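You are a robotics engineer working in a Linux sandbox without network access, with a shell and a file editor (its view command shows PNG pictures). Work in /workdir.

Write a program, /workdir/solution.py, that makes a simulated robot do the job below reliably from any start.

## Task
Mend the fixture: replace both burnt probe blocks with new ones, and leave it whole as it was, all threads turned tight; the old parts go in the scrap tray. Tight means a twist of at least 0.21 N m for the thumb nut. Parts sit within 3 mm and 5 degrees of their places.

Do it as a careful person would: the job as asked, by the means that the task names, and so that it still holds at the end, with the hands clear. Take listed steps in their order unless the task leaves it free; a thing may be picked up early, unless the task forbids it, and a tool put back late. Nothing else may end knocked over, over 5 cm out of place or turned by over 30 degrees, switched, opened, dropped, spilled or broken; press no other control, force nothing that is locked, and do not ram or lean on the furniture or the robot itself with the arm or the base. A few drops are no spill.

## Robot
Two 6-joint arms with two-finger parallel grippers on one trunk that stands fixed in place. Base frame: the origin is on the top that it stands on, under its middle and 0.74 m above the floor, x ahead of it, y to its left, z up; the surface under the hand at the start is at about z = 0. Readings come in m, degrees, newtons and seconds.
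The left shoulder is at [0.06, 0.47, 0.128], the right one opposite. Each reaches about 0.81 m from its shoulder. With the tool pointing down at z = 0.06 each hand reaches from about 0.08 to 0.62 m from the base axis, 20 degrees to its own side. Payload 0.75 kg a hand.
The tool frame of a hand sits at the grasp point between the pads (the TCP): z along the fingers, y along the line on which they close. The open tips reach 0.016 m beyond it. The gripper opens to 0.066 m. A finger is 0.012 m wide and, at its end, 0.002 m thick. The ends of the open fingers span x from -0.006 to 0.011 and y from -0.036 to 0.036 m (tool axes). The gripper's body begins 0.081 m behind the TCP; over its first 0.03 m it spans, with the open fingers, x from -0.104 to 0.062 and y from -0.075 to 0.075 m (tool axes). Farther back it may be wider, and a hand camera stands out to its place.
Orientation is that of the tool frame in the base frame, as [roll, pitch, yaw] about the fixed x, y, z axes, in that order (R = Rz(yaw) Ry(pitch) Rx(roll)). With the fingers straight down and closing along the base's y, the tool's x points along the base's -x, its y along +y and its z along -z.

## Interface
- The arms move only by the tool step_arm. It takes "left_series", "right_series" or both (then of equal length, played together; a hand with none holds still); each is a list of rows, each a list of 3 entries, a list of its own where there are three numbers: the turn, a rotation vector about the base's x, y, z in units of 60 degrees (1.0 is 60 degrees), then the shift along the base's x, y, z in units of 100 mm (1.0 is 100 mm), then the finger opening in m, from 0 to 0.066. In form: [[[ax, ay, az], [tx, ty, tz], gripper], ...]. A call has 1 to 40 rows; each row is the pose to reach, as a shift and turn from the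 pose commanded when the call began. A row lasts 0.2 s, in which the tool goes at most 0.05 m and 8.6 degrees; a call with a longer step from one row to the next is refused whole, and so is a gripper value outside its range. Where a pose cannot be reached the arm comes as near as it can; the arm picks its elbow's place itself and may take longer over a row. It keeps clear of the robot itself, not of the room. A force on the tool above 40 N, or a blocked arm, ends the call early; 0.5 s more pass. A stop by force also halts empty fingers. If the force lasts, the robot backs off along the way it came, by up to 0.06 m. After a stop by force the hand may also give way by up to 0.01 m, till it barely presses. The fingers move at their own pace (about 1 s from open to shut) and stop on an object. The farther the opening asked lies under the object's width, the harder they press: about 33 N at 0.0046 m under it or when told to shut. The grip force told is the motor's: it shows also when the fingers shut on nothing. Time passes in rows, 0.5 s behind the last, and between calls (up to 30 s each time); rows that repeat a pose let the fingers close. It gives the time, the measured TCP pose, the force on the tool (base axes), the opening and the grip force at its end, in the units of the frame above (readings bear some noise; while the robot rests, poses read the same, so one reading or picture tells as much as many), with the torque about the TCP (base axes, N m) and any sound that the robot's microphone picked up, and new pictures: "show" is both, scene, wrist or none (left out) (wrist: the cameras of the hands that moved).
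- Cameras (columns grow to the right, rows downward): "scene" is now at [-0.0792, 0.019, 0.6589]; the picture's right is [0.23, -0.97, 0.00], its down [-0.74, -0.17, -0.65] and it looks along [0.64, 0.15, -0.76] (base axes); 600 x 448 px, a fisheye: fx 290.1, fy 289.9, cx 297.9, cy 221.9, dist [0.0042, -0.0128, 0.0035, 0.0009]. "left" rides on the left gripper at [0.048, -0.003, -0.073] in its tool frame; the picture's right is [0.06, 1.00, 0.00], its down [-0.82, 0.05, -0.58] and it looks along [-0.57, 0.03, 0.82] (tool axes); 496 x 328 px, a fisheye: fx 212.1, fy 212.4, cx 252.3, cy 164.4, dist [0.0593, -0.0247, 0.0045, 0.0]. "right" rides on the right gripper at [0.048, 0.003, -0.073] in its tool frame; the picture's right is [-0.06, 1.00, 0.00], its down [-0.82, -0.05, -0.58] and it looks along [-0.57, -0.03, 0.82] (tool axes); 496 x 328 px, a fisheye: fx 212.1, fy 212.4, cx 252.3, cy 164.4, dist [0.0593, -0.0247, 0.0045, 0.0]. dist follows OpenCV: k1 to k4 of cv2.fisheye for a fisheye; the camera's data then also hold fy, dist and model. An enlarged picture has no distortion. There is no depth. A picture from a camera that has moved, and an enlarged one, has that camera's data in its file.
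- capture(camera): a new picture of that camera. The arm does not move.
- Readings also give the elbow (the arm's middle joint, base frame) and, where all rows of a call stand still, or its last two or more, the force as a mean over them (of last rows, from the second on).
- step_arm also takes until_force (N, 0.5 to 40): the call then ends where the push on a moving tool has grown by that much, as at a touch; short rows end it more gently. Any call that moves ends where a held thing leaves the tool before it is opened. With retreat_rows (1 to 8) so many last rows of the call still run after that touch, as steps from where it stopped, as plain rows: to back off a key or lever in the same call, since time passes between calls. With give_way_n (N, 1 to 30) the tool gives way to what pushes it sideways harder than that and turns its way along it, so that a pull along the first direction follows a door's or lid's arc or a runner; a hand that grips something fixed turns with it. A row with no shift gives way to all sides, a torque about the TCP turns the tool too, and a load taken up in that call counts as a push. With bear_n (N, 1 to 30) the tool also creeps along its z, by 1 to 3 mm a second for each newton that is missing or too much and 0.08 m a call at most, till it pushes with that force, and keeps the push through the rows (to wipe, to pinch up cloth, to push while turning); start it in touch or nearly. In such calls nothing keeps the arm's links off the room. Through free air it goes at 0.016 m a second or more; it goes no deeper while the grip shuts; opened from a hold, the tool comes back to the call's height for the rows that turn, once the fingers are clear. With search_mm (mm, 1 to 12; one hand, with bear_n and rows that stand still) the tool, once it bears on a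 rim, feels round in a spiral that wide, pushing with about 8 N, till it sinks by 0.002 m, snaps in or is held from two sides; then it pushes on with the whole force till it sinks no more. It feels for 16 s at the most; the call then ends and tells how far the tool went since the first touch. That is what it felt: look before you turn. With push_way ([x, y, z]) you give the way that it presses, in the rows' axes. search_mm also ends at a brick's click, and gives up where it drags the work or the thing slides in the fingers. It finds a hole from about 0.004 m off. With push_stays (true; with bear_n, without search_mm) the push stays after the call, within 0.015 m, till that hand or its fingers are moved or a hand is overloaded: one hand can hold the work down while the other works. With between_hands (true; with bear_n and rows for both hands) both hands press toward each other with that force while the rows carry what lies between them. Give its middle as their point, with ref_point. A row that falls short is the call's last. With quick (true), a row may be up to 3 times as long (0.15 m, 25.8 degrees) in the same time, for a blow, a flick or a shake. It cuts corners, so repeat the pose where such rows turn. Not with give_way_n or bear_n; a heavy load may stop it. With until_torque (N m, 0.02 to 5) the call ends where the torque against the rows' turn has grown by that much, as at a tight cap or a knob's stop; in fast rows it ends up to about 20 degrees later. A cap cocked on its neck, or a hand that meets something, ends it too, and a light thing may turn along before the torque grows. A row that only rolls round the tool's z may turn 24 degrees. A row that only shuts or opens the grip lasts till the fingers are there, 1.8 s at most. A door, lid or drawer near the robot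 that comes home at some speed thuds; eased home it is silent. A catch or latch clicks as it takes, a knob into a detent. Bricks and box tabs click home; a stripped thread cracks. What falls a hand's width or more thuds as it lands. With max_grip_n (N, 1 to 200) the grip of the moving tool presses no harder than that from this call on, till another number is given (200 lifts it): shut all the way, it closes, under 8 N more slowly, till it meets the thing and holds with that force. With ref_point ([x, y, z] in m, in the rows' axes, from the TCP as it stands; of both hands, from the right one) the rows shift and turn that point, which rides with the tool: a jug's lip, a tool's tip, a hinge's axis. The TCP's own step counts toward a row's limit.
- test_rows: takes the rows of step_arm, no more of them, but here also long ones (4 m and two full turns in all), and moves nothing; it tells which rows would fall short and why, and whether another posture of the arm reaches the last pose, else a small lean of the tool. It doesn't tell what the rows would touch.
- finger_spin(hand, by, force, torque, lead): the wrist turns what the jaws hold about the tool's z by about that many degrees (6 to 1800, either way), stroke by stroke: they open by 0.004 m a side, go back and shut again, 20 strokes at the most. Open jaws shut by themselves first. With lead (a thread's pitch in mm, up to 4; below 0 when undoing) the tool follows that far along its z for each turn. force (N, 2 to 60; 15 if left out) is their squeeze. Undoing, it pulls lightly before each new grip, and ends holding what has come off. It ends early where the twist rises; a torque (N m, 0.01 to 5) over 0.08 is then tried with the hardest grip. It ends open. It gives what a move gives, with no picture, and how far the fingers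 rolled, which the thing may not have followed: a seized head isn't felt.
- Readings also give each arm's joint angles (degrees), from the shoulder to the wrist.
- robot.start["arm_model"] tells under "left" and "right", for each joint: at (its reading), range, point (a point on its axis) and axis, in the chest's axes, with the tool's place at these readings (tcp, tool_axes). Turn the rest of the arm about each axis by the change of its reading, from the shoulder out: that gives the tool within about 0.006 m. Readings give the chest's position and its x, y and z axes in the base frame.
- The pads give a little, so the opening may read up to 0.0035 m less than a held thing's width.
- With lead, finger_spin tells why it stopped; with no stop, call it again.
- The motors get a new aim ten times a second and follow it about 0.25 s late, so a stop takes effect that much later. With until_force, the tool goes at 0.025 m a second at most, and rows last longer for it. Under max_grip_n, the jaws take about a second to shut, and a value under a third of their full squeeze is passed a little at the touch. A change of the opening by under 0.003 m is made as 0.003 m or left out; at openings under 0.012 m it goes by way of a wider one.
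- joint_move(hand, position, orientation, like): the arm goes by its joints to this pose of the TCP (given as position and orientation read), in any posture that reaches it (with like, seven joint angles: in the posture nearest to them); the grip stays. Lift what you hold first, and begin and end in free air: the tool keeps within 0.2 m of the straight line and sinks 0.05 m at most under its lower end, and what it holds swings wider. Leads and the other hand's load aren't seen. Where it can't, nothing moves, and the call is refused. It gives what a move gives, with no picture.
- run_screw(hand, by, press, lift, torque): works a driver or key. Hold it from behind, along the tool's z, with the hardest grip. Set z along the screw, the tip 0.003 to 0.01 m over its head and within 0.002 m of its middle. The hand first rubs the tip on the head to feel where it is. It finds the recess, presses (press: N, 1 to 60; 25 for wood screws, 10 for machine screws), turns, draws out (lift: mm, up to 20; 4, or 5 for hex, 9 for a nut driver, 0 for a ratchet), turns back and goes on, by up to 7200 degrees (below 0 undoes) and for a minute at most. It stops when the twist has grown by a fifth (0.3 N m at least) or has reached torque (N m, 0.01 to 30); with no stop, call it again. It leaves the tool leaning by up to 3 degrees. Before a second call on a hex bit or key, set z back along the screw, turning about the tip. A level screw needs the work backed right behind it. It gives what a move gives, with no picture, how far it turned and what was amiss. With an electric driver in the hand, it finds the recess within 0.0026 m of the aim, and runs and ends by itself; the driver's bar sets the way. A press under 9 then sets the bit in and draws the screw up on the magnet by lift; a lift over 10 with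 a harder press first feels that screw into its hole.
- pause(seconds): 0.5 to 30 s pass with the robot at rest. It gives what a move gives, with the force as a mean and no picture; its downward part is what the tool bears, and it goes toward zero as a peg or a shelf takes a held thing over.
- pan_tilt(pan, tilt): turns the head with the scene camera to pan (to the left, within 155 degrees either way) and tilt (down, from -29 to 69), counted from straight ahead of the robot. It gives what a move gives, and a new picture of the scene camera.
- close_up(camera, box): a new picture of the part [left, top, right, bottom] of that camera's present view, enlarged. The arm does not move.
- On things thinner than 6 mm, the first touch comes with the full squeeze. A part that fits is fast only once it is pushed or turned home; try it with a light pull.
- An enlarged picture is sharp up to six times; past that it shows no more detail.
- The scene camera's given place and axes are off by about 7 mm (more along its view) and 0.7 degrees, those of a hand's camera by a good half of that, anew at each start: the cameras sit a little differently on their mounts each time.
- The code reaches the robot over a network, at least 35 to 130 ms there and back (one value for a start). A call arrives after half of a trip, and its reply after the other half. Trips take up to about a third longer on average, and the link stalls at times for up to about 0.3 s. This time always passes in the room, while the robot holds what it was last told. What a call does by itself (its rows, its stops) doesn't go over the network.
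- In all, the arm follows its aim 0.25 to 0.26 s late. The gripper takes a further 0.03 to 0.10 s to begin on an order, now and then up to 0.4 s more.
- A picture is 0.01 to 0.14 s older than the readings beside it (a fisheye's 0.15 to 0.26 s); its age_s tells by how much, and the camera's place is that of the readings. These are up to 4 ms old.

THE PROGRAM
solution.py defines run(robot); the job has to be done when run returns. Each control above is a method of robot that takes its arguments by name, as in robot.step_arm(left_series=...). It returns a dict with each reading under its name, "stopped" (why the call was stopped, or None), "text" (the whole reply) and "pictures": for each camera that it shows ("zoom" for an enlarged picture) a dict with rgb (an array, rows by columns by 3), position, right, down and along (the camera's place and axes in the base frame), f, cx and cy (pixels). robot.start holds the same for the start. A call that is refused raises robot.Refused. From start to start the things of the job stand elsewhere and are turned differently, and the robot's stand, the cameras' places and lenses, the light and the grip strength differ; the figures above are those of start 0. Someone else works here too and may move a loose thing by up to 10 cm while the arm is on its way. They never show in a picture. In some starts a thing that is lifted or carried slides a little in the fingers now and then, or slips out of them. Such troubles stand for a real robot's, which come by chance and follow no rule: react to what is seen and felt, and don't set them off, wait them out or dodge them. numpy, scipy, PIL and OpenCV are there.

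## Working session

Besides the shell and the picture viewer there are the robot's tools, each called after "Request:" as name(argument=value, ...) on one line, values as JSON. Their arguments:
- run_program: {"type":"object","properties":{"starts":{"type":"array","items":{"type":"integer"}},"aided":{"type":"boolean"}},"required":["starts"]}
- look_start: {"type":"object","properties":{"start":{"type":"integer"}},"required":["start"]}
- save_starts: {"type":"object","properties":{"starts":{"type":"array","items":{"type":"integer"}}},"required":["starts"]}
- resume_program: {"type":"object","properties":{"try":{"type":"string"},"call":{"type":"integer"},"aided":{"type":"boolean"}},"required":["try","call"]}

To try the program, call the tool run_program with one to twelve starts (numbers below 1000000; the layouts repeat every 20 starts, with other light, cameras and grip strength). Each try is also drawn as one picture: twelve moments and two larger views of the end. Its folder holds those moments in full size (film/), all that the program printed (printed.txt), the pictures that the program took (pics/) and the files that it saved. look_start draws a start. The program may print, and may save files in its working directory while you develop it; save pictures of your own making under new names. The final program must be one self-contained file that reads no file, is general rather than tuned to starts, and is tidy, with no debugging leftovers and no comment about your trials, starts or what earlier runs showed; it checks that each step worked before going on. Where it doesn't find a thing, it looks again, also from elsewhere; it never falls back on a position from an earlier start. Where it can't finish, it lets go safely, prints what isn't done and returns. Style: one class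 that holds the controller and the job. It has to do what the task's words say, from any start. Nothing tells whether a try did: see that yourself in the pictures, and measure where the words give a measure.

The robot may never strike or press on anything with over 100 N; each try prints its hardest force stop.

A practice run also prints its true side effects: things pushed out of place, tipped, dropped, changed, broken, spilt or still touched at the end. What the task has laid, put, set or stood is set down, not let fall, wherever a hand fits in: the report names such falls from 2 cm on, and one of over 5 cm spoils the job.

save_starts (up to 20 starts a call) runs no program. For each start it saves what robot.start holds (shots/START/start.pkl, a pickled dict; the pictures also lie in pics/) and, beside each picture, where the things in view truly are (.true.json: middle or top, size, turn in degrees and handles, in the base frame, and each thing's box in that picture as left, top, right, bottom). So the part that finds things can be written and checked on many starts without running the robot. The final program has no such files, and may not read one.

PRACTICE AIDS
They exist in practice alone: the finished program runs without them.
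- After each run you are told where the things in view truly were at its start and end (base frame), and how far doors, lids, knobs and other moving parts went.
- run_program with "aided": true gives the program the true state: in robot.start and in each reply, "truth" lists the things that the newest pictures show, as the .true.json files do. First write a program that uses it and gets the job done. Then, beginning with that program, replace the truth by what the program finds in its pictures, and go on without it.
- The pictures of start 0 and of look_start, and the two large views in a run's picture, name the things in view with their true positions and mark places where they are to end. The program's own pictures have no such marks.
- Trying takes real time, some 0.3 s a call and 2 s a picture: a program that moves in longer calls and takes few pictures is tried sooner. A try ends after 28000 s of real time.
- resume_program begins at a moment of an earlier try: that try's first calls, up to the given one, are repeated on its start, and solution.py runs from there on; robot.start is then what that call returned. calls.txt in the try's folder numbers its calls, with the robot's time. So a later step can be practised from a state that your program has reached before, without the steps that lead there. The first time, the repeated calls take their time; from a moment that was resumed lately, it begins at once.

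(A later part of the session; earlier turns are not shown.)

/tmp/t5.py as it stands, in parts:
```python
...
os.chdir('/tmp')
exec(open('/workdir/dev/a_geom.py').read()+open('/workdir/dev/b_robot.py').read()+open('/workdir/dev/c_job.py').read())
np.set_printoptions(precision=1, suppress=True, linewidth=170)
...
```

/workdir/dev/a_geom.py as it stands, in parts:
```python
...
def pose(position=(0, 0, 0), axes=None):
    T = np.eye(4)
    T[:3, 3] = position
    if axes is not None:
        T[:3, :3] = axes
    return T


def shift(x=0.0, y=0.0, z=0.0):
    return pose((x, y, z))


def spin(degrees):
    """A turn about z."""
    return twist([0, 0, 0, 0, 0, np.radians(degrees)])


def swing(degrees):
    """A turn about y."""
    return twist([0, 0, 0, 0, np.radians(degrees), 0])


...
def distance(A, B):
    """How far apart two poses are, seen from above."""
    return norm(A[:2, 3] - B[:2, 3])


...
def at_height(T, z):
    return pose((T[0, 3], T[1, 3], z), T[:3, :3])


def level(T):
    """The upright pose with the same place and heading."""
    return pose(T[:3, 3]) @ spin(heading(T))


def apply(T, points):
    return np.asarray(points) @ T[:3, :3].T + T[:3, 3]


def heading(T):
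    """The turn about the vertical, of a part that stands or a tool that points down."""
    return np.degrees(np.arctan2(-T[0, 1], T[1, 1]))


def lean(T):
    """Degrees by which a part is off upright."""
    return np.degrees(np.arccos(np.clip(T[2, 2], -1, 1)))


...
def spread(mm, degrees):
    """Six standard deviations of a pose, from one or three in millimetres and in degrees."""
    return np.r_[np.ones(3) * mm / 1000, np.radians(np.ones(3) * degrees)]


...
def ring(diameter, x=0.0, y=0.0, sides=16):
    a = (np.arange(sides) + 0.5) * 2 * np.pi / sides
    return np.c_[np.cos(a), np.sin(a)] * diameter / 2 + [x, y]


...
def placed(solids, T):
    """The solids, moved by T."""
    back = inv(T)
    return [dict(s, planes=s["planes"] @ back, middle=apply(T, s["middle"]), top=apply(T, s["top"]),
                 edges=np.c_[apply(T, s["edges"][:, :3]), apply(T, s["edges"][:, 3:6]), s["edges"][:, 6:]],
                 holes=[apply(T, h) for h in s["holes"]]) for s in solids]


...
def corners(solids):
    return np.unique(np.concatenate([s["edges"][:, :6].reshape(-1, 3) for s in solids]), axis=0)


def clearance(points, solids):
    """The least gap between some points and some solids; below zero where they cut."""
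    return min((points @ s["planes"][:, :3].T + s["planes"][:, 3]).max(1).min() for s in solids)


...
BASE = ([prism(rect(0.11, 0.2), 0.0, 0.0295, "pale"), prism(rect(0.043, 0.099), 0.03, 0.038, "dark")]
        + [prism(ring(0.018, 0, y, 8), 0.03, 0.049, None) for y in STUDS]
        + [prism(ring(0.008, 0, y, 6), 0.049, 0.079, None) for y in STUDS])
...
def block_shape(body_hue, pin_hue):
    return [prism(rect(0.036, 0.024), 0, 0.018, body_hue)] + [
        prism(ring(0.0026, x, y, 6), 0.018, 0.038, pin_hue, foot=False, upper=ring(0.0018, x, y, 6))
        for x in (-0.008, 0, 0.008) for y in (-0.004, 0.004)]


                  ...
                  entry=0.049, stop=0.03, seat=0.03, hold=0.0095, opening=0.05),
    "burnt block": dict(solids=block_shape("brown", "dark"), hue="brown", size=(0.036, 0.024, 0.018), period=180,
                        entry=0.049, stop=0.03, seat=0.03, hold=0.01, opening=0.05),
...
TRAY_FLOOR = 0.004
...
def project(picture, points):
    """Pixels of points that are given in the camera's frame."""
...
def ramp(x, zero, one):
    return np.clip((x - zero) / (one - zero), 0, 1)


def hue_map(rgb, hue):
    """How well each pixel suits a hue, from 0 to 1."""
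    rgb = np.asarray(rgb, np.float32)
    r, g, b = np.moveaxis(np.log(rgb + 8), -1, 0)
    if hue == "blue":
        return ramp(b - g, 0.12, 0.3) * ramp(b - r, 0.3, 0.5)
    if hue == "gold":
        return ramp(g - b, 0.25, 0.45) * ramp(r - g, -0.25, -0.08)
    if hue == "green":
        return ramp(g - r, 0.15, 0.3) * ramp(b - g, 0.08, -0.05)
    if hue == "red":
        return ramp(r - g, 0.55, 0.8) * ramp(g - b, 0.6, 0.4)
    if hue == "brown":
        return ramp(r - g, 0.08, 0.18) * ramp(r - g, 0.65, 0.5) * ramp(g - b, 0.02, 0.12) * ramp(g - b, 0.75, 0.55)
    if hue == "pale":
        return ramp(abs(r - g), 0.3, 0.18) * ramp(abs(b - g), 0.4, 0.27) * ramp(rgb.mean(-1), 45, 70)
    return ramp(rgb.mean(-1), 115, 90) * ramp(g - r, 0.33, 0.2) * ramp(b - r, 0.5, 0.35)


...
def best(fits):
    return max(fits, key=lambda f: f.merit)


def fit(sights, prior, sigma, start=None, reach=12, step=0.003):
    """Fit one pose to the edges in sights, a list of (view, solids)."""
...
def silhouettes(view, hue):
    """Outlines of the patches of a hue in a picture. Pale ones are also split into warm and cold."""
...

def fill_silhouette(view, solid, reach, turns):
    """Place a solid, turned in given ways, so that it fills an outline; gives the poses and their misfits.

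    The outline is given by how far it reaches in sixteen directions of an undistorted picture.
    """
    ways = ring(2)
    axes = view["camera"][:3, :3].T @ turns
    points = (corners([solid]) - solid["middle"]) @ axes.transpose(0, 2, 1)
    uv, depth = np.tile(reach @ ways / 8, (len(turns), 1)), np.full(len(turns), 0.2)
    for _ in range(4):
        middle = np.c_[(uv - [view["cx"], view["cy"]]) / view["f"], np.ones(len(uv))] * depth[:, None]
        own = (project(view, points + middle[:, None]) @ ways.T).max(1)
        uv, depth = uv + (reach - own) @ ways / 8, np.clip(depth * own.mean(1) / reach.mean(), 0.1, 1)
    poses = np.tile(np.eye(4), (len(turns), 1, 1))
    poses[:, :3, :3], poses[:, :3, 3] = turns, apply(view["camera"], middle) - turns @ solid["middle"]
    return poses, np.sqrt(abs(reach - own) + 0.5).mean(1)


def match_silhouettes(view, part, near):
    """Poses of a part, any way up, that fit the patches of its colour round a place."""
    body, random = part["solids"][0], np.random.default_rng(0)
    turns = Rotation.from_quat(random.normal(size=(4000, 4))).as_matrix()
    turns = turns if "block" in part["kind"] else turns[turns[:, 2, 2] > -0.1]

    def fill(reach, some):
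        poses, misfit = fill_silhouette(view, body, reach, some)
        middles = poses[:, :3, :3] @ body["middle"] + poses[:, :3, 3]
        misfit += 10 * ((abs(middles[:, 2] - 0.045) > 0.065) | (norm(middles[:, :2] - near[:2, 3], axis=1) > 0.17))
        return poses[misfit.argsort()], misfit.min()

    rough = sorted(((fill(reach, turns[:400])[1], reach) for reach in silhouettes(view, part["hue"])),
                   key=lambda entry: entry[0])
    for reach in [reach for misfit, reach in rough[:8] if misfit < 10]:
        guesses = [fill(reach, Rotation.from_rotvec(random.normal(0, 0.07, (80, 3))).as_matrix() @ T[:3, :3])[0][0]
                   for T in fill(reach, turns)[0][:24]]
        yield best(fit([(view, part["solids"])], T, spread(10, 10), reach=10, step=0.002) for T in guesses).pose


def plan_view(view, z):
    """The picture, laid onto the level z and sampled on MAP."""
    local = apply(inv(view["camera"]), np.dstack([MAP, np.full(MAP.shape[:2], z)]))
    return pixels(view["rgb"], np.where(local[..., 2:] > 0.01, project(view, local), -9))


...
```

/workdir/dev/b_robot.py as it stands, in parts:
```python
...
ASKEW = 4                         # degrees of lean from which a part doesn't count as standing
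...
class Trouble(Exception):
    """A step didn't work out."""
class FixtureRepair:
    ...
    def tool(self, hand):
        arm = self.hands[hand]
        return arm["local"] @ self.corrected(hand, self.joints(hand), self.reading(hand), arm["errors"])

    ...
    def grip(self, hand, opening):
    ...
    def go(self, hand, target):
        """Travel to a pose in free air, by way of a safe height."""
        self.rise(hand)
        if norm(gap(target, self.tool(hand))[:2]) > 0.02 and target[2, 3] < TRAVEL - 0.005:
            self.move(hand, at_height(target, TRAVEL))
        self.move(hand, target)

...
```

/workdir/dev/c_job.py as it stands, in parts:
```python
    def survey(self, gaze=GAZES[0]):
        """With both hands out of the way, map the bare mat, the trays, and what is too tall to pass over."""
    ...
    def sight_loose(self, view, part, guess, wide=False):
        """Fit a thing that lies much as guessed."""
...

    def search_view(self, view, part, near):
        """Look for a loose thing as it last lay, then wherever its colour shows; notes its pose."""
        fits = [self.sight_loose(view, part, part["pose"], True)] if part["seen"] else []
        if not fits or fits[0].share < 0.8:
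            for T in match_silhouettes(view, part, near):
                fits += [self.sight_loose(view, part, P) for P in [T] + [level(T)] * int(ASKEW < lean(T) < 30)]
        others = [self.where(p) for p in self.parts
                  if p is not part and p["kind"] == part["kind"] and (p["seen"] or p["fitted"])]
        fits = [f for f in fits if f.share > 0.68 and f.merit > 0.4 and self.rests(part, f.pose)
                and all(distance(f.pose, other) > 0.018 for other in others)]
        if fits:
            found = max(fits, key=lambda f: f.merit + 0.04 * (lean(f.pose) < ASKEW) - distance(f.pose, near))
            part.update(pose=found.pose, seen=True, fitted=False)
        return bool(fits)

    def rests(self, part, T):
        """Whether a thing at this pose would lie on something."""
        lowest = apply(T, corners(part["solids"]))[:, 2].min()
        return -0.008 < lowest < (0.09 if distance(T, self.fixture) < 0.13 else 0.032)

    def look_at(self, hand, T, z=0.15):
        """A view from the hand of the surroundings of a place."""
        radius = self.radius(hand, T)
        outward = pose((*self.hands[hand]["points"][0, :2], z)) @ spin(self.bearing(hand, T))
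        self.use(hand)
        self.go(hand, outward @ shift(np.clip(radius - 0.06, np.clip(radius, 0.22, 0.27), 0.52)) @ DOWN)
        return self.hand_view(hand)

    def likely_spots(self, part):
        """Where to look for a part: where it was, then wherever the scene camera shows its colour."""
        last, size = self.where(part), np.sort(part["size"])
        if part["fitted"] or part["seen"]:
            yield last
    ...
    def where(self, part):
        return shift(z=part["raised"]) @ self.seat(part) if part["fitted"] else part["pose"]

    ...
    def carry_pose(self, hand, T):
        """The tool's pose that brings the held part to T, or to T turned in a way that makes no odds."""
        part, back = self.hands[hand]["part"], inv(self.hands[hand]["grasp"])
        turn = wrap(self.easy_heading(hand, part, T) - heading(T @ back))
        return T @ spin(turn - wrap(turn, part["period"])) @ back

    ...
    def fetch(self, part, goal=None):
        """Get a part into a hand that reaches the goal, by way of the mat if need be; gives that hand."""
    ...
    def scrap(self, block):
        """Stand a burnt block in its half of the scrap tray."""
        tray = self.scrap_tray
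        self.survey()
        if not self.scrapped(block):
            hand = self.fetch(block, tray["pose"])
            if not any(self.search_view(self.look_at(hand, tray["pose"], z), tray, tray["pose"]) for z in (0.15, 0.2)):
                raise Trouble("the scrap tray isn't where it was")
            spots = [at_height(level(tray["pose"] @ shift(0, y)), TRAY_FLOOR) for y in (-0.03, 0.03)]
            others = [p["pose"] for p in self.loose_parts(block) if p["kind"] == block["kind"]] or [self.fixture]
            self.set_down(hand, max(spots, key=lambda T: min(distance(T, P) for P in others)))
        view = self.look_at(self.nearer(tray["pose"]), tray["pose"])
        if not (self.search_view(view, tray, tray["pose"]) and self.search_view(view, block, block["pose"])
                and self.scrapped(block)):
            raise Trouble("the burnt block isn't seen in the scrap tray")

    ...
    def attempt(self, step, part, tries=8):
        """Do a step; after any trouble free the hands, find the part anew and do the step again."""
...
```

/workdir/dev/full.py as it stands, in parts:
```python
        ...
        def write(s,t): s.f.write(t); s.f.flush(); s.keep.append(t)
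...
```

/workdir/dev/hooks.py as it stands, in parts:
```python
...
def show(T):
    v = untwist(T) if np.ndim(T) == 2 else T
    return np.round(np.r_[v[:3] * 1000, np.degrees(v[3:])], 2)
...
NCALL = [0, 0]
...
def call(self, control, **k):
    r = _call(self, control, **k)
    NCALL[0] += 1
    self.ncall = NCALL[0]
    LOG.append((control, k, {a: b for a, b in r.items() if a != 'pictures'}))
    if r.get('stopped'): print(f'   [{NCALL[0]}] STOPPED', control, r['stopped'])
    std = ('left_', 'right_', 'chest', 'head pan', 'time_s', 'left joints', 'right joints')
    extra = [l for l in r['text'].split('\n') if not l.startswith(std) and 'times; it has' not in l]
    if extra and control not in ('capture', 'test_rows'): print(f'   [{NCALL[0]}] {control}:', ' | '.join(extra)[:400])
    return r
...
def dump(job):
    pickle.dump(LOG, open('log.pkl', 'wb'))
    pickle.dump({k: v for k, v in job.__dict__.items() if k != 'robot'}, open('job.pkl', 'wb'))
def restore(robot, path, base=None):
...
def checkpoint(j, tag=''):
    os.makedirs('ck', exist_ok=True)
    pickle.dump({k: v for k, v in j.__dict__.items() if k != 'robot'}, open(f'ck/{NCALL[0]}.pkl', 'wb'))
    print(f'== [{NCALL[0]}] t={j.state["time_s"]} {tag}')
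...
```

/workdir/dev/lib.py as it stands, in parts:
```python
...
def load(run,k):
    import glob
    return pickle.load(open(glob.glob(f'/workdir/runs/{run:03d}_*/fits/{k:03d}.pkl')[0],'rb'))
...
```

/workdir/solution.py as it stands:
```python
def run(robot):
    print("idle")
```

View /tmp/m.jpg

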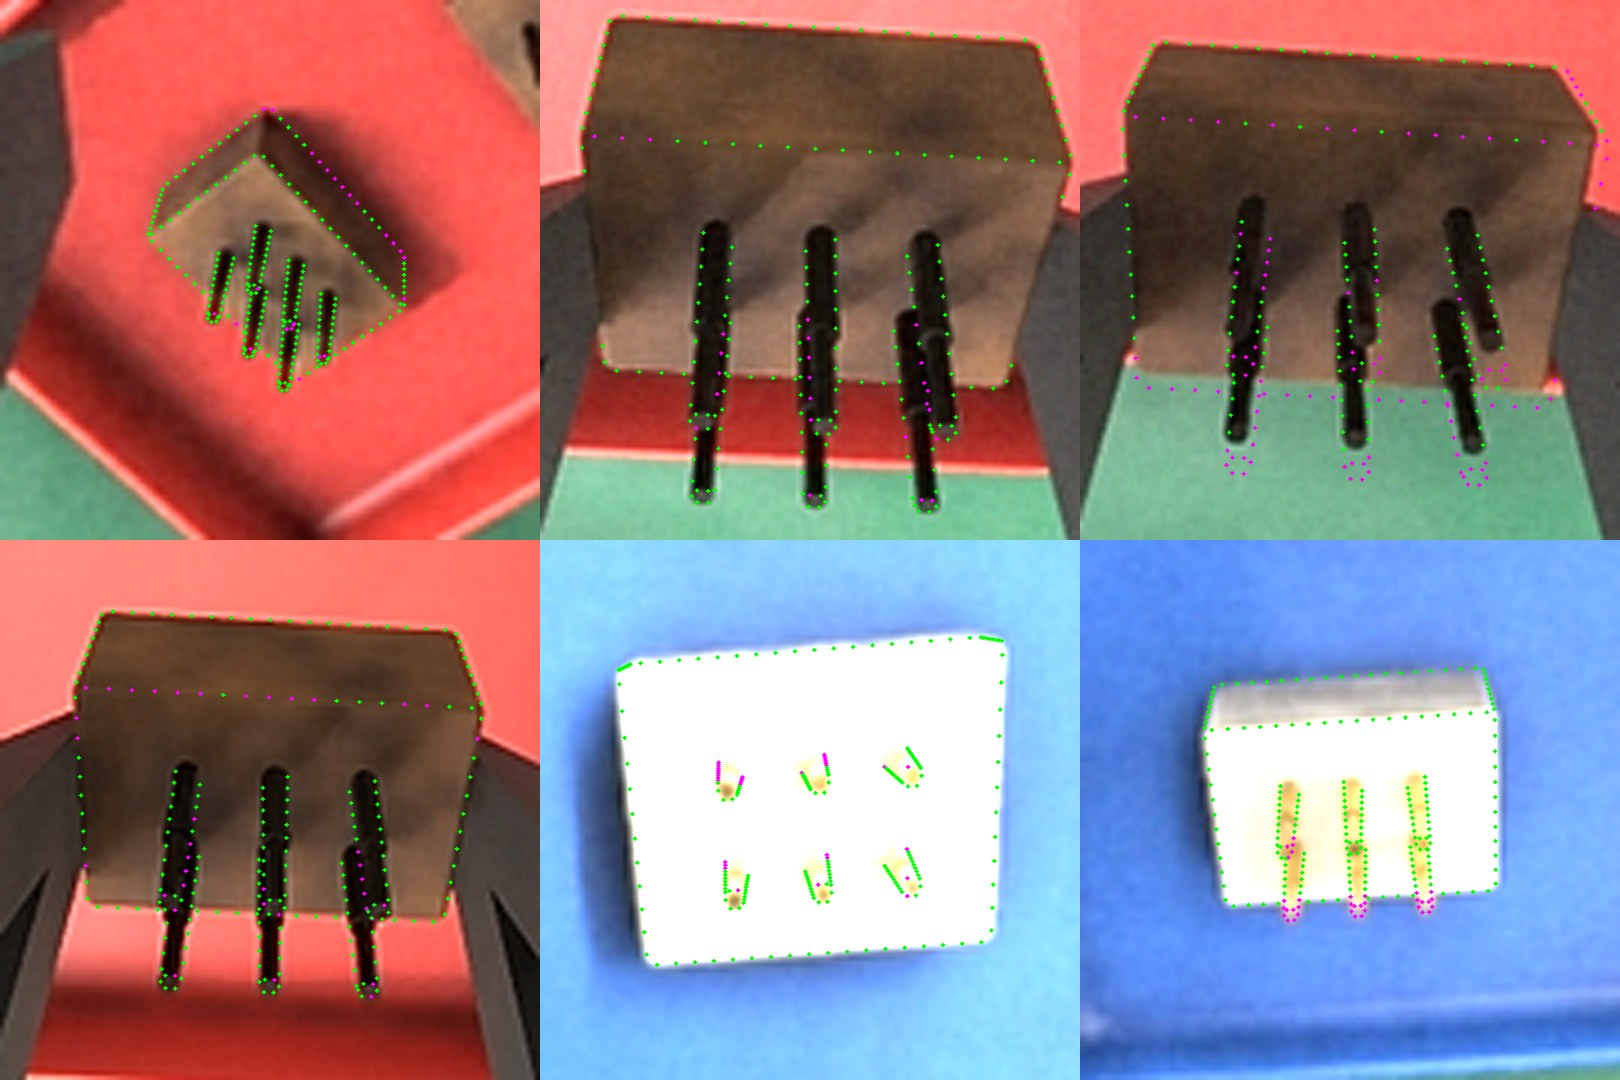

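```bash
cd /workdir && python3 - <<'E'
p='/workdir/dev/a_geom.py'; s=open(p).read()
def rep(a,b):
    global s
    assert s.count(a)==1,(s.count(a),a)
    s=s.replace(a,b)
rep('block_shape("brown", "dark")','block_shape("brown", "black")')
rep('''    if hue == "pale":
        return ramp(abs''','''    if hue == "black":
        return ramp(rgb.mean(-1), 45, 25)
    if hue == "pale":
        return ramp(abs''')
i=s.index("def fill_silhouette"); j=s.index("def plan_view")
s=s[:i]+'''def fill_silhouette(view, solid, reach, turns):
    """Place a solid, turned in given ways, so that it fills an outline; gives poses and misfits, the best first.

    The outline is given by how far it reaches in sixteen directions of an undistorted picture.
    """
    ways, camera = ring(2), view["camera"]
    points = (corners([solid]) - solid["middle"]) @ turns.transpose(0, 2, 1)
    uv, depth = np.tile(reach @ ways / 8, (len(turns), 1)), np.full(len(turns), 0.2)
    for _ in range(4):
        ray = np.c_[(uv - [view["cx"], view["cy"]]) / view["f"], np.ones(len(uv))]
        to_mat = (camera[2, 3] + points[..., 2].min(1)) / np.maximum(-ray @ camera[2, :3], 0.1)
        depth = np.minimum(np.maximum(depth, 0.1), to_mat)
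        middles = ray * depth[:, None]
        own = (project(view, points @ camera[:3, :3] + middles[:, None]) @ ways.T).max(1)
        uv, depth = uv + (reach - own) @ ways / 8, depth * own.mean(1) / reach.mean()
    poses = np.tile(np.eye(4), (len(turns), 1, 1))
    poses[:, :3, :3], poses[:, :3, 3] = turns, apply(camera, middles) - turns @ solid["middle"]
    misfit = np.sqrt(abs(reach - own) + 0.5).mean(1) + 10 * (poses[:, 2, 3] > 0.12)
    return poses[misfit.argsort()], np.sort(misfit)


def match_silhouettes(view, part, wanted):
    """Poses of a part, any way up, that fit those patches of its colour whose places are wanted."""
    body, random = part["solids"][0], np.random.default_rng(0)
    turns = Rotation.from_quat(random.normal(size=(4000, 4))).as_matrix()
    faces = [(0, 0), (90, 0), (-90, 0), (0, 90), (0, -90)]
    if "block" not in part["kind"]:
        turns, faces = turns[turns[:, 2, 2] > -0.1], faces[:1]
    rough = [(*fill_silhouette(view, body, reach, turns[:400]), reach) for reach in silhouettes(view, part["hue"])]
    rough = sorted((entry for entry in rough if wanted(entry[0][0])), key=lambda entry: entry[1][0])
    for _, _, reach in rough[:8]:
        guesses = []
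        for T in fill_silhouette(view, body, reach, turns)[0][:20]:
            nearby = Rotation.from_rotvec(random.normal(0, 0.07, (80, 3))).as_matrix() @ T[:3, :3]
            guesses.append(fill_silhouette(view, body, reach, nearby)[0][0])
        for face in faces:
            lying = Rotation.from_euler("xyz", [(*face, yaw) for yaw in range(0, 180, 12)], degrees=True)
            guesses += list(fill_silhouette(view, body, reach, lying.as_matrix())[0][:4])
        yield best(fit([(view, part["solids"])], T, spread(10, 10), reach=10, step=0.002) for T in guesses).pose


'''+s[j:]
open(p,'w').write(s)
p='/workdir/dev/c_job.py'; s=open(p).read()
i=s.index("    def search_view"); j=s.index("    def look_at")
s=s[:i]+'''    def search_view(self, view, part, near):
        """Look for a loose thing as it last lay, then wherever its colour shows; notes its pose."""
        others = [self.where(p) for p in self.parts
                  if p is not part and p["kind"] == part["kind"] and (p["seen"] or p["fitted"])]

        def wanted(T):
            return distance(T, near) < 0.17 and all(distance(T, other) > 0.018 for other in others)

        def fits():
            if part["seen"]:
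                yield [self.sight_loose(view, part, part["pose"], True)]
            for T in match_silhouettes(view, part, wanted):
                yield [self.sight_loose(view, part, P) for P in [T] + [level(T)] * int(ASKEW < lean(T) < 30)]

        found = []
        for some in fits():
            found += [f for f in some if f.share > 0.66 and wanted(f.pose) and self.rests(part, f.pose)]
            if any(f.share > 0.8 and lean(f.pose) < 120 for f in found):
                break
        if found:
            T = max(found, key=lambda f: f.merit + 0.04 * (lean(f.pose) < ASKEW)).pose
            part.update(pose=T, seen=True, fitted=False)
        return bool(found)

    def rests(self, part, T):
        """Whether a thing at this pose would lie on something, and not in it."""
        points = apply(T, corners(part["solids"]))
        highest = 0.09 if distance(T, self.fixture) < 0.13 else 0.032
        sunk = clearance(points, placed(BASE[:1], self.fixture)) < -0.006
        return -0.008 < points[:, 2].min() < highest and not sunk

'''+s[j:]
open(p,'w').write(s)
E
python3 /tmp/t5.py
```

```text
88 guide plate True [152.7 -92.   13.8] lean 8 head -171 share 1.00 merit 0.89 0.6s
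97 guide plate True [151.8 -92.7  14.8] lean 8 head -171 share 0.99 merit 0.90 0.7s
97 nut False [0. 0. 0.] lean 0 head -0 share 0.00 merit 0.00 0.4s
55 block True [ 221.5 -332.5    2.9] lean 0 head 5 share 0.84 merit 0.72 1.3s
73 block True [ 227.4 -392.3    3.7] lean 0 head -175 share 0.88 merit 0.74 1.4s
72 block True [275.6 -12.2  29.8] lean 0 head -0 share 0.97 merit 0.82 1.6s
88 block True [277.3 -78.7  25.4] lean 0 head -1 share 0.86 merit 0.73 3.2s
54 burnt block True [354.5 254.7  -0.6] lean 0 head 0 share 0.75 merit 0.64 1.6s
54 burnt block True [354.5 254.7  -0.6] lean 0 head 0 share 0.75 merit 0.64 1.4s
54 scrap tray True [355.6 224.9  -1.2] lean 0 head -179 share 0.94 merit 0.78 0.5s
```

```bash
cd /workdir && python3 - <<'E'
p='/workdir/dev/c_job.py'; s=open(p).read()
def rep(a,b):
    global s
    assert s.count(a)==1,(s.count(a),a)
    s=s.replace(a,b)
rep("return -0.008 < points","return -0.012 < points")
rep('''spots = [at_height(level(tray["pose"] @ shift(0, y)), TRAY_FLOOR) for y in (-0.03, 0.03)]''','''spots = [level(tray["pose"] @ shift(0, y, TRAY_FLOOR)) for y in (-0.03, 0.03)]''')
open(p,'w').write(s)
E
cat > dev/drops.py <<'E'
def drops(robot, ck, hand, places):
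    import contextlib, traceback
    j=restore(robot,ck); part=j.hands[hand]['part']; out=[]
    f=open('log.txt','w')
    try:
      with contextlib.redirect_stdout(f):
        for k,(x,y,z,turn,sw) in enumerate(places):
            G=j.carry_pose(hand,j.fixture@shift(x,y,z)@spin(turn))@swing(sw)
            j.go(hand,G)
            j.hands[hand]['part']=None; j.grip(hand,.066)
            part.update(pose=shift(*j.tool(hand)[:2,3]),seen=False,fitted=False)
            checkpoint(j,f'DROP {k}'); n0=NCALL[0]; t0=j.state['time_s']; got=[]
            def step(p):
                if not got: got.append(0); raise Trouble('dropped')
                out.append(f"   found {show(j.where(p))[:3]} lean {lean(j.where(p)):.0f} head {heading(j.where(p)):.0f}")
                j.survey(); return j.fetch(p, j.fixture)
            hand=j.attempt(step,part,4)
            out.append(f'drop {k} [{n0}] recovered after {NCALL[0]-n0} calls {j.state["time_s"]-t0:.0f}s')
    except Exception: out.append(traceback.format_exc()[-500:])
    finally: f.close(); dump(j); print('\n'.join(out))
E
cat > dev/x14.py <<'E'
def run(robot):
    drops(robot,'024_start15/ck/322.pkl','right',[(-.068,0,.105,0,0),(-.03,-.03,.105,10,0),(-.088,0,.105,0,0),(-.05,-.11,.105,-15,0),(.01,0,.105,0,0)])
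E
cat > dev/build.py <<'E'
import sys
s=''.join(open('/workdir/dev/'+f).read() for f in ('a_geom.py','b_robot.py','c_job.py'))
if len(sys.argv)>1:
    s+=''.join('\n'+open('/workdir/dev/'+f).read() for f in ('hooks.py','drops.py',sys.argv[1]))
open('/workdir/solution.py','w').write(s)
compile(s,'solution.py','exec')
E
python3 dev/build.py x14.py; python3 -m pyflakes solution.py 2>&1 | head
```

```text
python3.13: No module named pyflakes
```

Request:
resume_program(try="024_start15", call=322)

```text
start 15: the program ran to its end; ended at 1122 s after 146 calls; force stops 5, the hardest at 43 N; side effects: pf guide is still touched; picture: runs/027_start15/film.png
truly, at the start (base frame, m): probe block middle [0.221, -0.336, 0.023], turned -85.0 degrees; probe block middle [0.275, -0.05, 0.049], turned -90.0 degrees; probe block middle [0.227, -0.396, 0.023], turned -85.0 degrees; guide plate middle [0.275, -0.05, 0.053], turned -90.0 degrees; nest plate middle [0.275, -0.05, 0.063], turned -90.0 degrees; thumb nut middle [0.275, 0.02, 0.075], turned -90.0 degrees; thumb nut middle [0.275, -0.12, 0.075], turned -90.0 degrees; burnt probe block middle [0.275, -0.016, 0.049], turned -90.0 degrees; burnt probe block middle [0.275, -0.084, 0.049], turned -90.0 degrees; scrap tray inside top [0.355, 0.22, 0.004], turned -90.0 degrees; block tray middle [0.224, -0.366, 0.008], turned -85.0 degrees; scrap tray middle [0.355, 0.22, 0.013], turned -90.0 degrees
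truly, at the end (base frame, m): probe block middle [0.275, -0.016, 0.049], turned -90.0 degrees; probe block middle [0.275, -0.05, 0.049], turned -90.0 degrees; probe block middle [0.275, -0.084, 0.049], turned -90.0 degrees; guide plate middle [0.072, -0.182, 0.019], turned -90.0 degrees; nest plate middle [0.395, -0.259, 0.006], turned -90.0 degrees; thumb nut middle [0.239, 0.135, 0.008], turned -165.0 degrees; thumb nut middle [0.058, -0.159, 0.008], turned -160.0 degrees; burnt probe block middle [0.353, 0.192, 0.023], turned -89.0 degrees; burnt probe block middle [0.352, 0.252, 0.023], turned -90.0 degrees; scrap tray inside top [0.355, 0.22, 0.004], turned -90.0 degrees; block tray middle [0.224, -0.366, 0.008], turned -85.0 degrees; scrap tray middle [0.355, 0.22, 0.013], turned -90.0 degrees
   found [161.82 -43.48  11.53] lean 6 head -0
   found [  66.97 -179.92    3.44] lean 0 head 1
drop 0 [326] recovered after 72 calls 161s
   found [184.82 -92.62   1.97] lean 0 head 10
Traceback (most recent call last):
  File "solution.py", line 1656, in drops
    hand=j.attempt(step,part,4)
  File "solution.py", line 1468, in attempt
    raise Trouble(f"the {part['kind']} couldn't be dealt with in {tries} tries")
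<run_path>.Trouble: the guide plate couldn't be dealt with in 4 tries
```

```bash
cd /workdir && grep -v "sight_fixture\|sight_seated" runs/027_start15/log.txt | cut -c1-190 | head -110
```

```text
== [326] t=789.8 DROP 0
Trouble with the guide plate: dropped.
== [329] t=793.7 free_hands [] -> 
   [336] fit#4 sight_loose share 1.00 d [ 0.01  0.04 -0.07  0.03 -0.21  0.  ] [162. -43.  12.] lean 6 merit 0.90
   [336] fit#5 sight_loose share 0.80 d [ 0.02  0.28  0.05 -1.9   0.19  0.44] [162. -42.  12.] lean 2 merit 0.72
   [336] search_view guide plate True [161.82 -43.48  11.53] lean 6 heading -0
== [336] t=806.4 look_for ['guide plate'] -> 
   [342] fit#6 sight_loose share 0.99 d [-0.11 -0.14 -0.29  0.14 -0.33 -0.1 ] [162. -44.  11.] lean 6 merit 0.89
   [342] search_view guide plate True [161.71 -43.65  11.25] lean 6 heading -0
   [342] choose_grasp [161.72 -39.52  25.23] pitch 0 heading 90 roll -0 need -6 (0.064, False)
   [347] t=831.5 settle right n=2 ok=True miss [-0.25 -0.67 -0.99 -0.11  0.02  0.01]
   [348] fit#7 sight_loose share 0.98 d [-0.18 -1.04 -0.36  0.21  0.01 -0.05] [163. -44.  11.] lean 6 merit 0.87
   [353] t=852.6 settle right n=5 ok=True miss [ 0.72  0.96  0.03  0.27 -0.04  0.06]
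== [355] t=856.5 pick_up ['right', 'guide plate'] -> False
   [355] free_spot [  70. -178.]
   [359] fit#8 sight_held share 1.00 d [-0.57 -0.11  0.07 -0.21 -0.41 -0.12]
   [359] sight_held tips in part [-0.11  0.99 -1.75] pitch -6.1 heading 89.9
   [361] t=870.9 settle right n=2 ok=True miss [ 0.6  -0.84 -1.91 -0.41  0.06  0.36]
   [362] STOPPED step_arm stopped in row 19 (right hand): the force on the tool passed its limit at 43 N (the readings are from after the stop); the commanded pose is now the measured one
   [362] step_arm: stops so far: 1, the hardest at 43 N | stopped in row 19 (right hand): the force on the tool passed its limit at 43 N (the readings are from after the stop); the commanded
Trouble with the guide plate: stopped in row 19 (right hand): the force on the tool passed its limit at 43 N (the readings are from after the stop); the commanded pose is now the measured on
   [363] step_arm: stops so far: 1, the hardest at 43 N
   [364] step_arm: stops so far: 1, the hardest at 43 N
   [364] free_spot [  70. -178.]
   [365] step_arm: stops so far: 1, the hardest at 43 N
   [366] fit#9 sight_held share 1.00 d [ 0.    0.   -0.01 -0.07  0.    0.01]
   [366] sight_held tips in part [-0.11  0.99 -1.76] pitch -6.1 heading 89.9
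   [367] step_arm: stops so far: 1, the hardest at 43 N
   [368] step_arm: stops so far: 1, the hardest at 43 N
   [368] t=888.3 settle right n=2 ok=True miss [-0.18 -0.06  0.29  0.06 -0.02  0.13]
   [369] STOPPED step_arm stopped in row 11 (right hand): the force on the tool passed its limit at 43 N (the readings are from after the stop); the commanded pose is now the measured one
   [369] step_arm: stops so far: 2, the hardest at 43 N | stopped in row 11 (right hand): the force on the tool passed its limit at 43 N (the readings are from after the stop); the commanded
Trouble with the guide plate: stopped in row 11 (right hand): the force on the tool passed its limit at 43 N (the readings are from after the stop); the commanded pose is now the measured on
   [370] step_arm: stops so far: 2, the hardest at 43 N
   [371] step_arm: stops so far: 2, the hardest at 43 N
   [372] step_arm: stops so far: 2, the hardest at 43 N
   [372] free_spot [  70. -178.]
   [373] step_arm: stops so far: 2, the hardest at 43 N
   [374] fit#10 sight_held share 1.00 d [-0.    0.    0.01 -0.01  0.    0.  ]
   [374] sight_held tips in part [-0.11  0.99 -1.76] pitch -6.1 heading 89.9
   [375] step_arm: stops so far: 2, the hardest at 43 N
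   [376] step_arm: stops so far: 2, the hardest at 43 N
   [376] t=905.9 settle right n=2 ok=True miss [-1.27  0.19 -0.08 -0.16  0.09  0.05]
   [377] step_arm: stops so far: 2, the hardest at 43 N
   [377] lower 4.4 lag 8.9
   [378] step_arm: stops so far: 2, the hardest at 43 N
   [379] step_arm: stops so far: 2, the hardest at 43 N
   [380] step_arm: stops so far: 2, the hardest at 43 N
== [380] t=913.9 set_down ['right'] -> 
== [380] t=913.9 free_hands [] -> 
   [381] step_arm: stops so far: 2, the hardest at 43 N
   [382] step_arm: stops so far: 2, the hardest at 43 N
   [383] fit#11 sight_loose share 1.00 d [-0.34 -0.06  3.44 -0.44 -0.09 -1.11] [  67. -180.    3.] lean 0 merit 0.90
   [383] search_view guide plate True [  66.97 -179.92    3.44] lean 0 heading 1
== [383] t=917.0 look_for ['guide plate'] -> 
   [384] step_arm: stops so far: 2, the hardest at 43 N
   [386] step_arm: stops so far: 2, the hardest at 43 N
   [387] step_arm: stops so far: 2, the hardest at 43 N
   [388] fit#12 sight_loose share 1.00 d [ 0.28  0.16 -2.08 -0.27  0.01 -0.12] [  67. -179.    1.] lean 0 merit 0.90
   [388] search_view guide plate True [  67.25 -178.76    1.36] lean 0 heading 0
   [388] choose_grasp [  67.22 -175.06   18.86] pitch 0 heading 90 roll 0 need 0 (0.066, True)
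   [389] step_arm: stops so far: 2, the hardest at 43 N
   [390] step_arm: stops so far: 2, the hardest at 43 N
   [391] step_arm: stops so far: 2, the hardest at 43 N
   [392] step_arm: stops so far: 2, the hardest at 43 N
   [392] t=935.0 settle right n=1 ok=True miss [ 0.28  1.55  0.68  0.29  0.   -0.41]
   [393] fit#13 sight_loose share 0.99 d [-0.43 -0.6   0.59 -0.25  0.02 -0.03] [  68. -178.    2.] lean 0 merit 0.87
   [394] step_arm: stops so far: 2, the hardest at 43 N
   [395] step_arm: stops so far: 2, the hardest at 43 N
   [395] t=944.0 settle right n=2 ok=True miss [-0.66 -0.17 -0.21  0.02 -0.06  0.15]
   [396] step_arm: stops so far: 2, the hardest at 43 N
   [397] step_arm: stops so far: 2, the hardest at 43 N
   [398] step_arm: stops so far: 2, the hardest at 43 N
== [398] t=950.8 pick_up ['right', 'guide plate'] -> True
   [399] step_arm: stops so far: 2, the hardest at 43 N
   [400] step_arm: stops so far: 2, the hardest at 43 N
   [401] step_arm: stops so far: 2, the hardest at 43 N
   [402] step_arm: stops so far: 2, the hardest at 43 N
== [402] t=956.8 DROP 1
Trouble with the guide plate: dropped.
   [403] step_arm: stops so far: 2, the hardest at 43 N
   [404] step_arm: stops so far: 2, the hardest at 43 N
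   [405] step_arm: stops so far: 2, the hardest at 43 N
== [405] t=960.3 free_hands [] -> 
   [406] step_arm: stops so far: 2, the hardest at 43 N
   [407] step_arm: stops so far: 2, the hardest at 43 N
   [409] step_arm: stops so far: 2, the hardest at 43 N
   [410] fit#18 sight_loose share 1.00 d [ 0.08  0.06 -0.28  0.15 -0.21  0.04] [185. -93.   2.] lean 0 merit 0.90
   [410] search_view guide plate True [184.82 -92.62   1.97] lean 0 heading 10
== [410] t=969.6 look_for ['guide plate'] -> 
   [411] step_arm: stops so far: 2, the hardest at 43 N
   [412] step_arm: stops so far: 2, the hardest at 43 N
   [414] step_arm: stops so far: 2, the hardest at 43 N
   [415] step_arm: stops so far: 2, the hardest at 43 N
   [416] fit#19 sight_loose share 1.00 d [-0.05  0.27 -0.31 -0.28  0.19 -0.27] [185. -93.   2.] lean 0 merit 0.90
   [416] search_view guide plate True [184.73 -93.36   1.67] lean 0 heading 9
   [416] choose_grasp None
   [417] step_arm: stops so far: 2, the hardest at 43 N
   [418] step_arm: stops so far: 2, the hardest at 43 N
   [419] step_arm: stops so far: 2, the hardest at 43 N
   [420] free_spot [  88. -128.]
   [421] step_arm: stops so far: 2, the hardest at 43 N
   [422] step_arm: stops so far: 2, the hardest at 43 N
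   [423] step_arm: stops so far: 2, the hardest at 43 N
   [424] step_arm: stops so far: 2, the hardest at 43 N
   [424] t=1003.0 settle right n=2 ok=True miss [-0.44 -1.35 -2.13 -0.21  0.05 -0.27]
   [425] step_arm: stops so far: 2, the hardest at 43 N
   [426] step_arm: stops so far: 2, the hardest at 43 N
   [427] step_arm: stops so far: 2, the hardest at 43 N
== [427] t=1018.2 drag ['right', 'guide plate'] -> 
```

View /workdir/runs/027_start15/film.png

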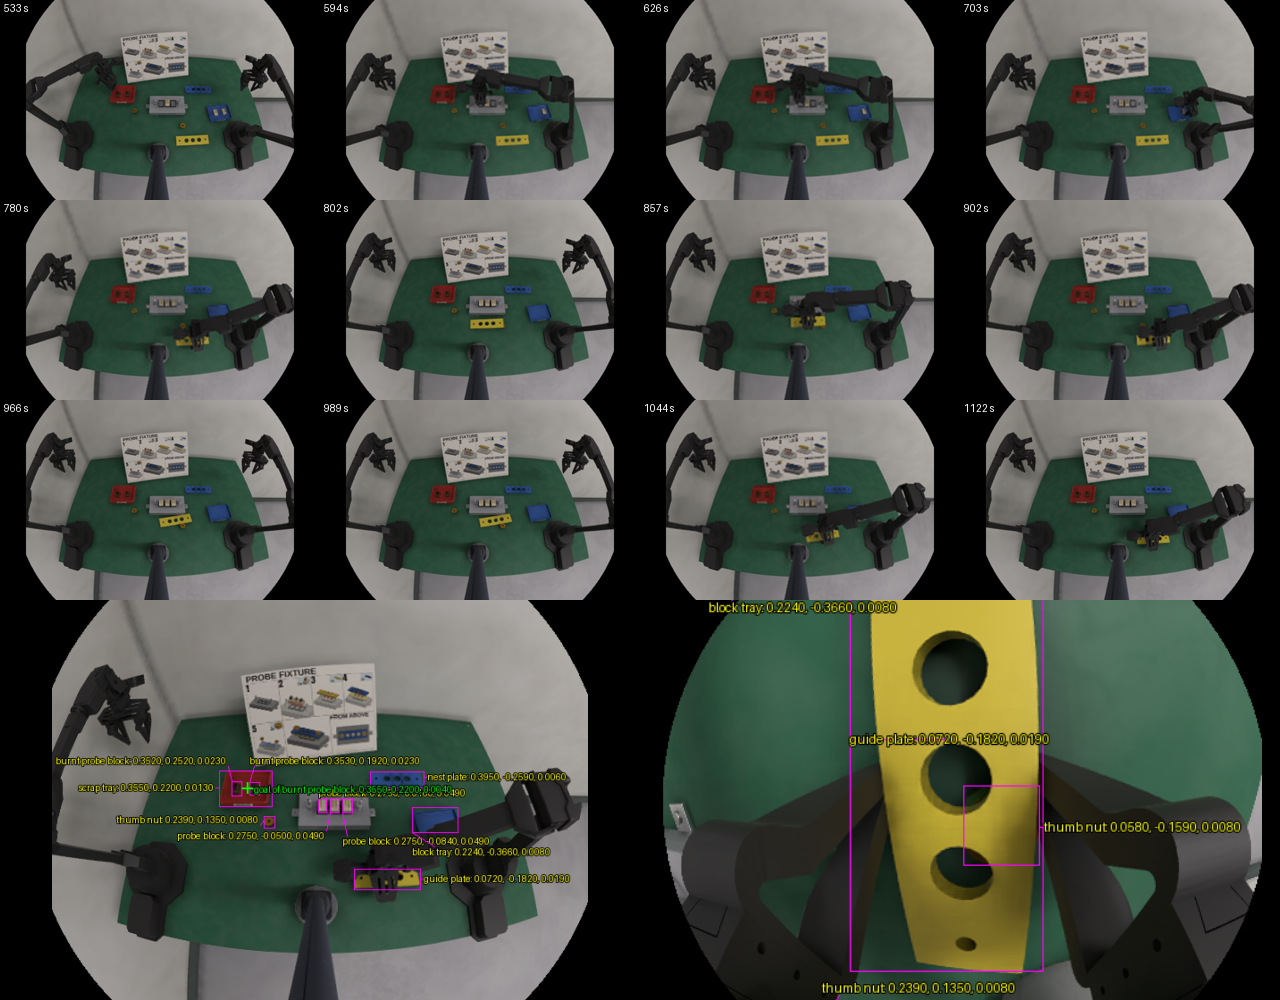

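```bash
cd /workdir && sed -i "s/and 'times; it has' not in l\]/and 'times; it has' not in l and not l.startswith(('stops so far', 'stopped in row'))]/; s/print(f'   \[{NCALL\[0\]}\] STOPPED', control, r\['stopped'\])/print(f'   [{NCALL[0]}] STOPPED', control, r['stopped'][:90])/" dev/hooks.py && grep -v "sight_fixture\|sight_seated\|stops so far" runs/027_start15/log.txt | cut -c1-150 | sed -n '/drag/,$p' | head -40; python3 - <<'E'
import pickle,numpy as np
L=pickle.load(open('/workdir/runs/027_start15/log.pkl','rb'))
for i in (360,361,362,363,367,368,369,370,376,377,378,379,395,396,397):
    c,k,r=L[i-323]
    rows=k.get('right_series') or k.get('left_series')
    print(i,c,len(rows),np.round(np.array(rows[-1][1])*100,1),r['right_position'],r['right_wrist_force'],r['right_wrist_torque'],r['right_joint angles'])
print(np.round(np.array([r[1] for r in L[362-323][1]['right_series']])*100,1).T)
E
```

```text
== [427] t=1018.2 drag ['right', 'guide plate'] -> 
   [430] fit#20 sight_loose share 1.00 d [-0.29  0.9   1.78 -0.23 -0.03  1.11] [  98. -126.    2.] lean 0 merit 0.90
   [430] search_view guide plate True [  97.62 -126.14    1.78] lean 0 heading 7
   [430] choose_grasp [  97.14 -122.47   23.28] pitch 0 heading 97 roll 0 need 0 (0.064, False)
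   [434] t=1030.7 settle right n=1 ok=True miss [-0.83  0.15  2.14  0.29 -0.34 -0.23]
   [435] fit#21 sight_loose share 0.97 d [-0.13 -1.35  0.88 -0.36  0.14 -0.  ] [  98. -126.    3.] lean 0 merit 0.86
   [441] t=1056.2 settle right n=6 ok=True miss [-0.01 -0.58 -0.6  -0.18  0.06 -0.1 ]
== [443] t=1060.1 pick_up ['right', 'guide plate'] -> False
   [443] free_spot [  70. -178.]
   [447] fit#22 sight_held share 0.98 d [-0.7  -0.13  0.17 -0.07 -0.19 -0.07]
   [447] sight_held tips in part [-0.13 -1.14  5.18] pitch 0.4 heading 89.9
   [450] t=1077.6 settle right n=3 ok=True miss [ 0.35  2.26  3.14  0.43 -0.08 -0.06]
   [451] STOPPED step_arm stopped in row 5 (right hand): the force on the tool passed its limit at 40 N (the readings are from after the stop); the co
Trouble with the guide plate: stopped in row 5 (right hand): the force on the tool passed its limit at 40 N (the readings are from after the stop); th
   [453] free_spot [  70. -178.]
   [455] fit#23 sight_held share 0.29 d [ 0.66  0.26 -2.75 -0.08 -2.15 -0.35]
   [455] sight_held tips in part [-0.04 -0.51 -2.11] pitch 7.8 heading 89.9
   [458] t=1096.9 settle right n=3 ok=True miss [ 1.39  2.29  3.57  0.68 -0.07  0.17]
   [459] STOPPED step_arm stopped in row 7 (right hand): the force on the tool passed its limit at 40 N (the readings are from after the stop); the co
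Trouble with the guide plate: stopped in row 7 (right hand): the force on the tool passed its limit at 40 N (the readings are from after the stop); th
   [461] free_spot [  70. -178.]
   [463] fit#24 sight_held share 0.17 d [ 0.09  0.07 -2.09  0.02  0.85  0.7 ]
   [463] sight_held tips in part [  0.72  -2.44 -10.9 ] pitch 14.0 heading 90.0
   [468] STOPPED step_arm stopped in row 3 (right hand): the force on the tool passed its limit at 43 N (the readings are from after the stop); the co
Trouble with the guide plate: stopped in row 3 (right hand): the force on the tool passed its limit at 43 N (the readings are from after the stop); th
360 step_arm 21 [ -2.   -0.7 -34.7] [0.0782, -0.1779, 0.0264] [-0.9, -1.8, 0.1] [-0.12, -0.02, -0.02] [89.2, -1.0, 0.0, 133.9, -6.1, 42.0, -1.7]
361 step_arm 17 [-0.6 -0.2 -6.5] [0.0784, -0.179, 0.0178] [-0.2, 1.3, -0.4] [-0.01, -0.04, 0.02] [88.9, 0.7, 0.0, 133.9, -5.5, 41.4, -2.8]
362 step_arm 19 [ -1.    0.4 -14.1] [0.0766, -0.178, 0.0141] [-0.6, 2.9, 2.9] [-0.19, 0.12, 0.05] [89.1, 1.0, 0.0, 134.6, -5.6, 39.4, -3.7]
363 step_arm 1 [0. 0. 0.] [0.0766, -0.178, 0.0142] [0.4, 2.4, 0.7] [-0.15, 0.04, -0.01] [89.1, 0.9, 0.0, 134.6, -5.6, 39.4, -3.7]
367 step_arm 21 [ -1.6  -0.7 -35.5] [0.0779, -0.1783, 0.0243] [0.1, 1.2, -2.6] [-0.02, 0.03, -0.06] [89.2, -0.3, 0.0, 133.5, -5.8, 42.6, -1.6]
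368 step_arm 17 [-0.1  0.4 -4.6] [0.0776, -0.1781, 0.02] [0.3, 1.5, 1.0] [-0.17, -0.01, -0.01] [89.2, 0.3, 0.0, 133.9, -5.8, 41.4, -2.1]
369 step_arm 19 [ -0.7  -0.1 -15.1] [0.0768, -0.1782, 0.0138] [-0.2, 0.6, 1.9] [0.16, 0.2, -0.06] [88.9, 0.9, 0.0, 134.8, -5.2, 39.3, -4.3]
370 step_arm 1 [0. 0. 0.] [0.0769, -0.1783, 0.0139] [0.3, -0.3, -1.5] [0.16, 0.1, -0.03] [88.9, 0.9, 0.0, 134.8, -5.3, 39.3, -4.3]
376 step_arm 17 [-0.9  1.1 -4.9] [0.0765, -0.1779, 0.0196] [-0.4, 0.8, -1.6] [-0.05, 0.0, -0.03] [89.3, 0.5, 0.0, 133.8, -5.7, 41.5, -1.9]
377 step_arm 19 [ -0.5   0.  -14.4] [0.0744, -0.1773, 0.014] [-0.8, -18.3, 28.4] [-0.26, 0.89, 0.33] [89.5, 0.9, 0.0, 134.8, -5.4, 39.1, -3.6]
378 step_arm 1 [0.  0.  8.9] [0.0751, -0.1783, 0.0142] [-0.1, -4.4, -2.1] [0.16, 0.07, -0.03] [89.4, 1.0, 0.0, 134.5, -5.4, 39.9, -2.5]
379 step_arm 1 [0. 0. 0.] [0.0753, -0.1782, 0.0144] [-0.5, -4.1, -1.8] [0.17, 0.03, 0.01] [89.4, 1.0, 0.0, 134.4, -5.4, 40.0, -2.3]
395 step_arm 17 [ 0.8  0.2 -0.4] [0.0767, -0.1779, 0.0148] [-0.2, -1.0, -1.3] [0.13, 0.04, -0.06] [89.6, 4.3, 0.0, 129.7, -5.8, 47.6, -2.3]
396 step_arm 11 [ 0.   0.  -2.5] [0.0762, -0.176, 0.0137] [0.0, 0.0, 1.0] [-0.16, 0.02, 0.01] [89.7, 4.7, 0.0, 129.5, -5.6, 47.3, -2.5]
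397 step_arm 1 [0. 0. 0.] [0.0765, -0.1765, 0.0137] [-0.5, 2.0, 3.7] [-0.37, -0.04, -0.01] [89.6, 4.7, 0.0, 129.6, -5.7, 47.4, -2.6]
[[ -0.4   0.1  -0.7  -0.2  -0.9  -0.5  -1.2  -0.7  -1.3  -0.7  -1.3  -0.8
   -1.2  -0.8  -1.1  -0.9  -1.1  -1.   -1. ]
 [  7.4  -7.3   7.5  -7.2   7.6  -7.1   7.7  -7.    8.5  -6.9   7.   -5.4
    5.4  -3.8   3.8  -2.3   2.3  -0.7   0.4]
 [ -0.3  -5.   -3.8  -8.5  -7.3 -12.  -10.9 -15.5 -12.5 -15.5 -12.8 -15.2
  -13.1 -14.9 -13.4 -14.6 -13.7 -14.3 -14.1]]
```

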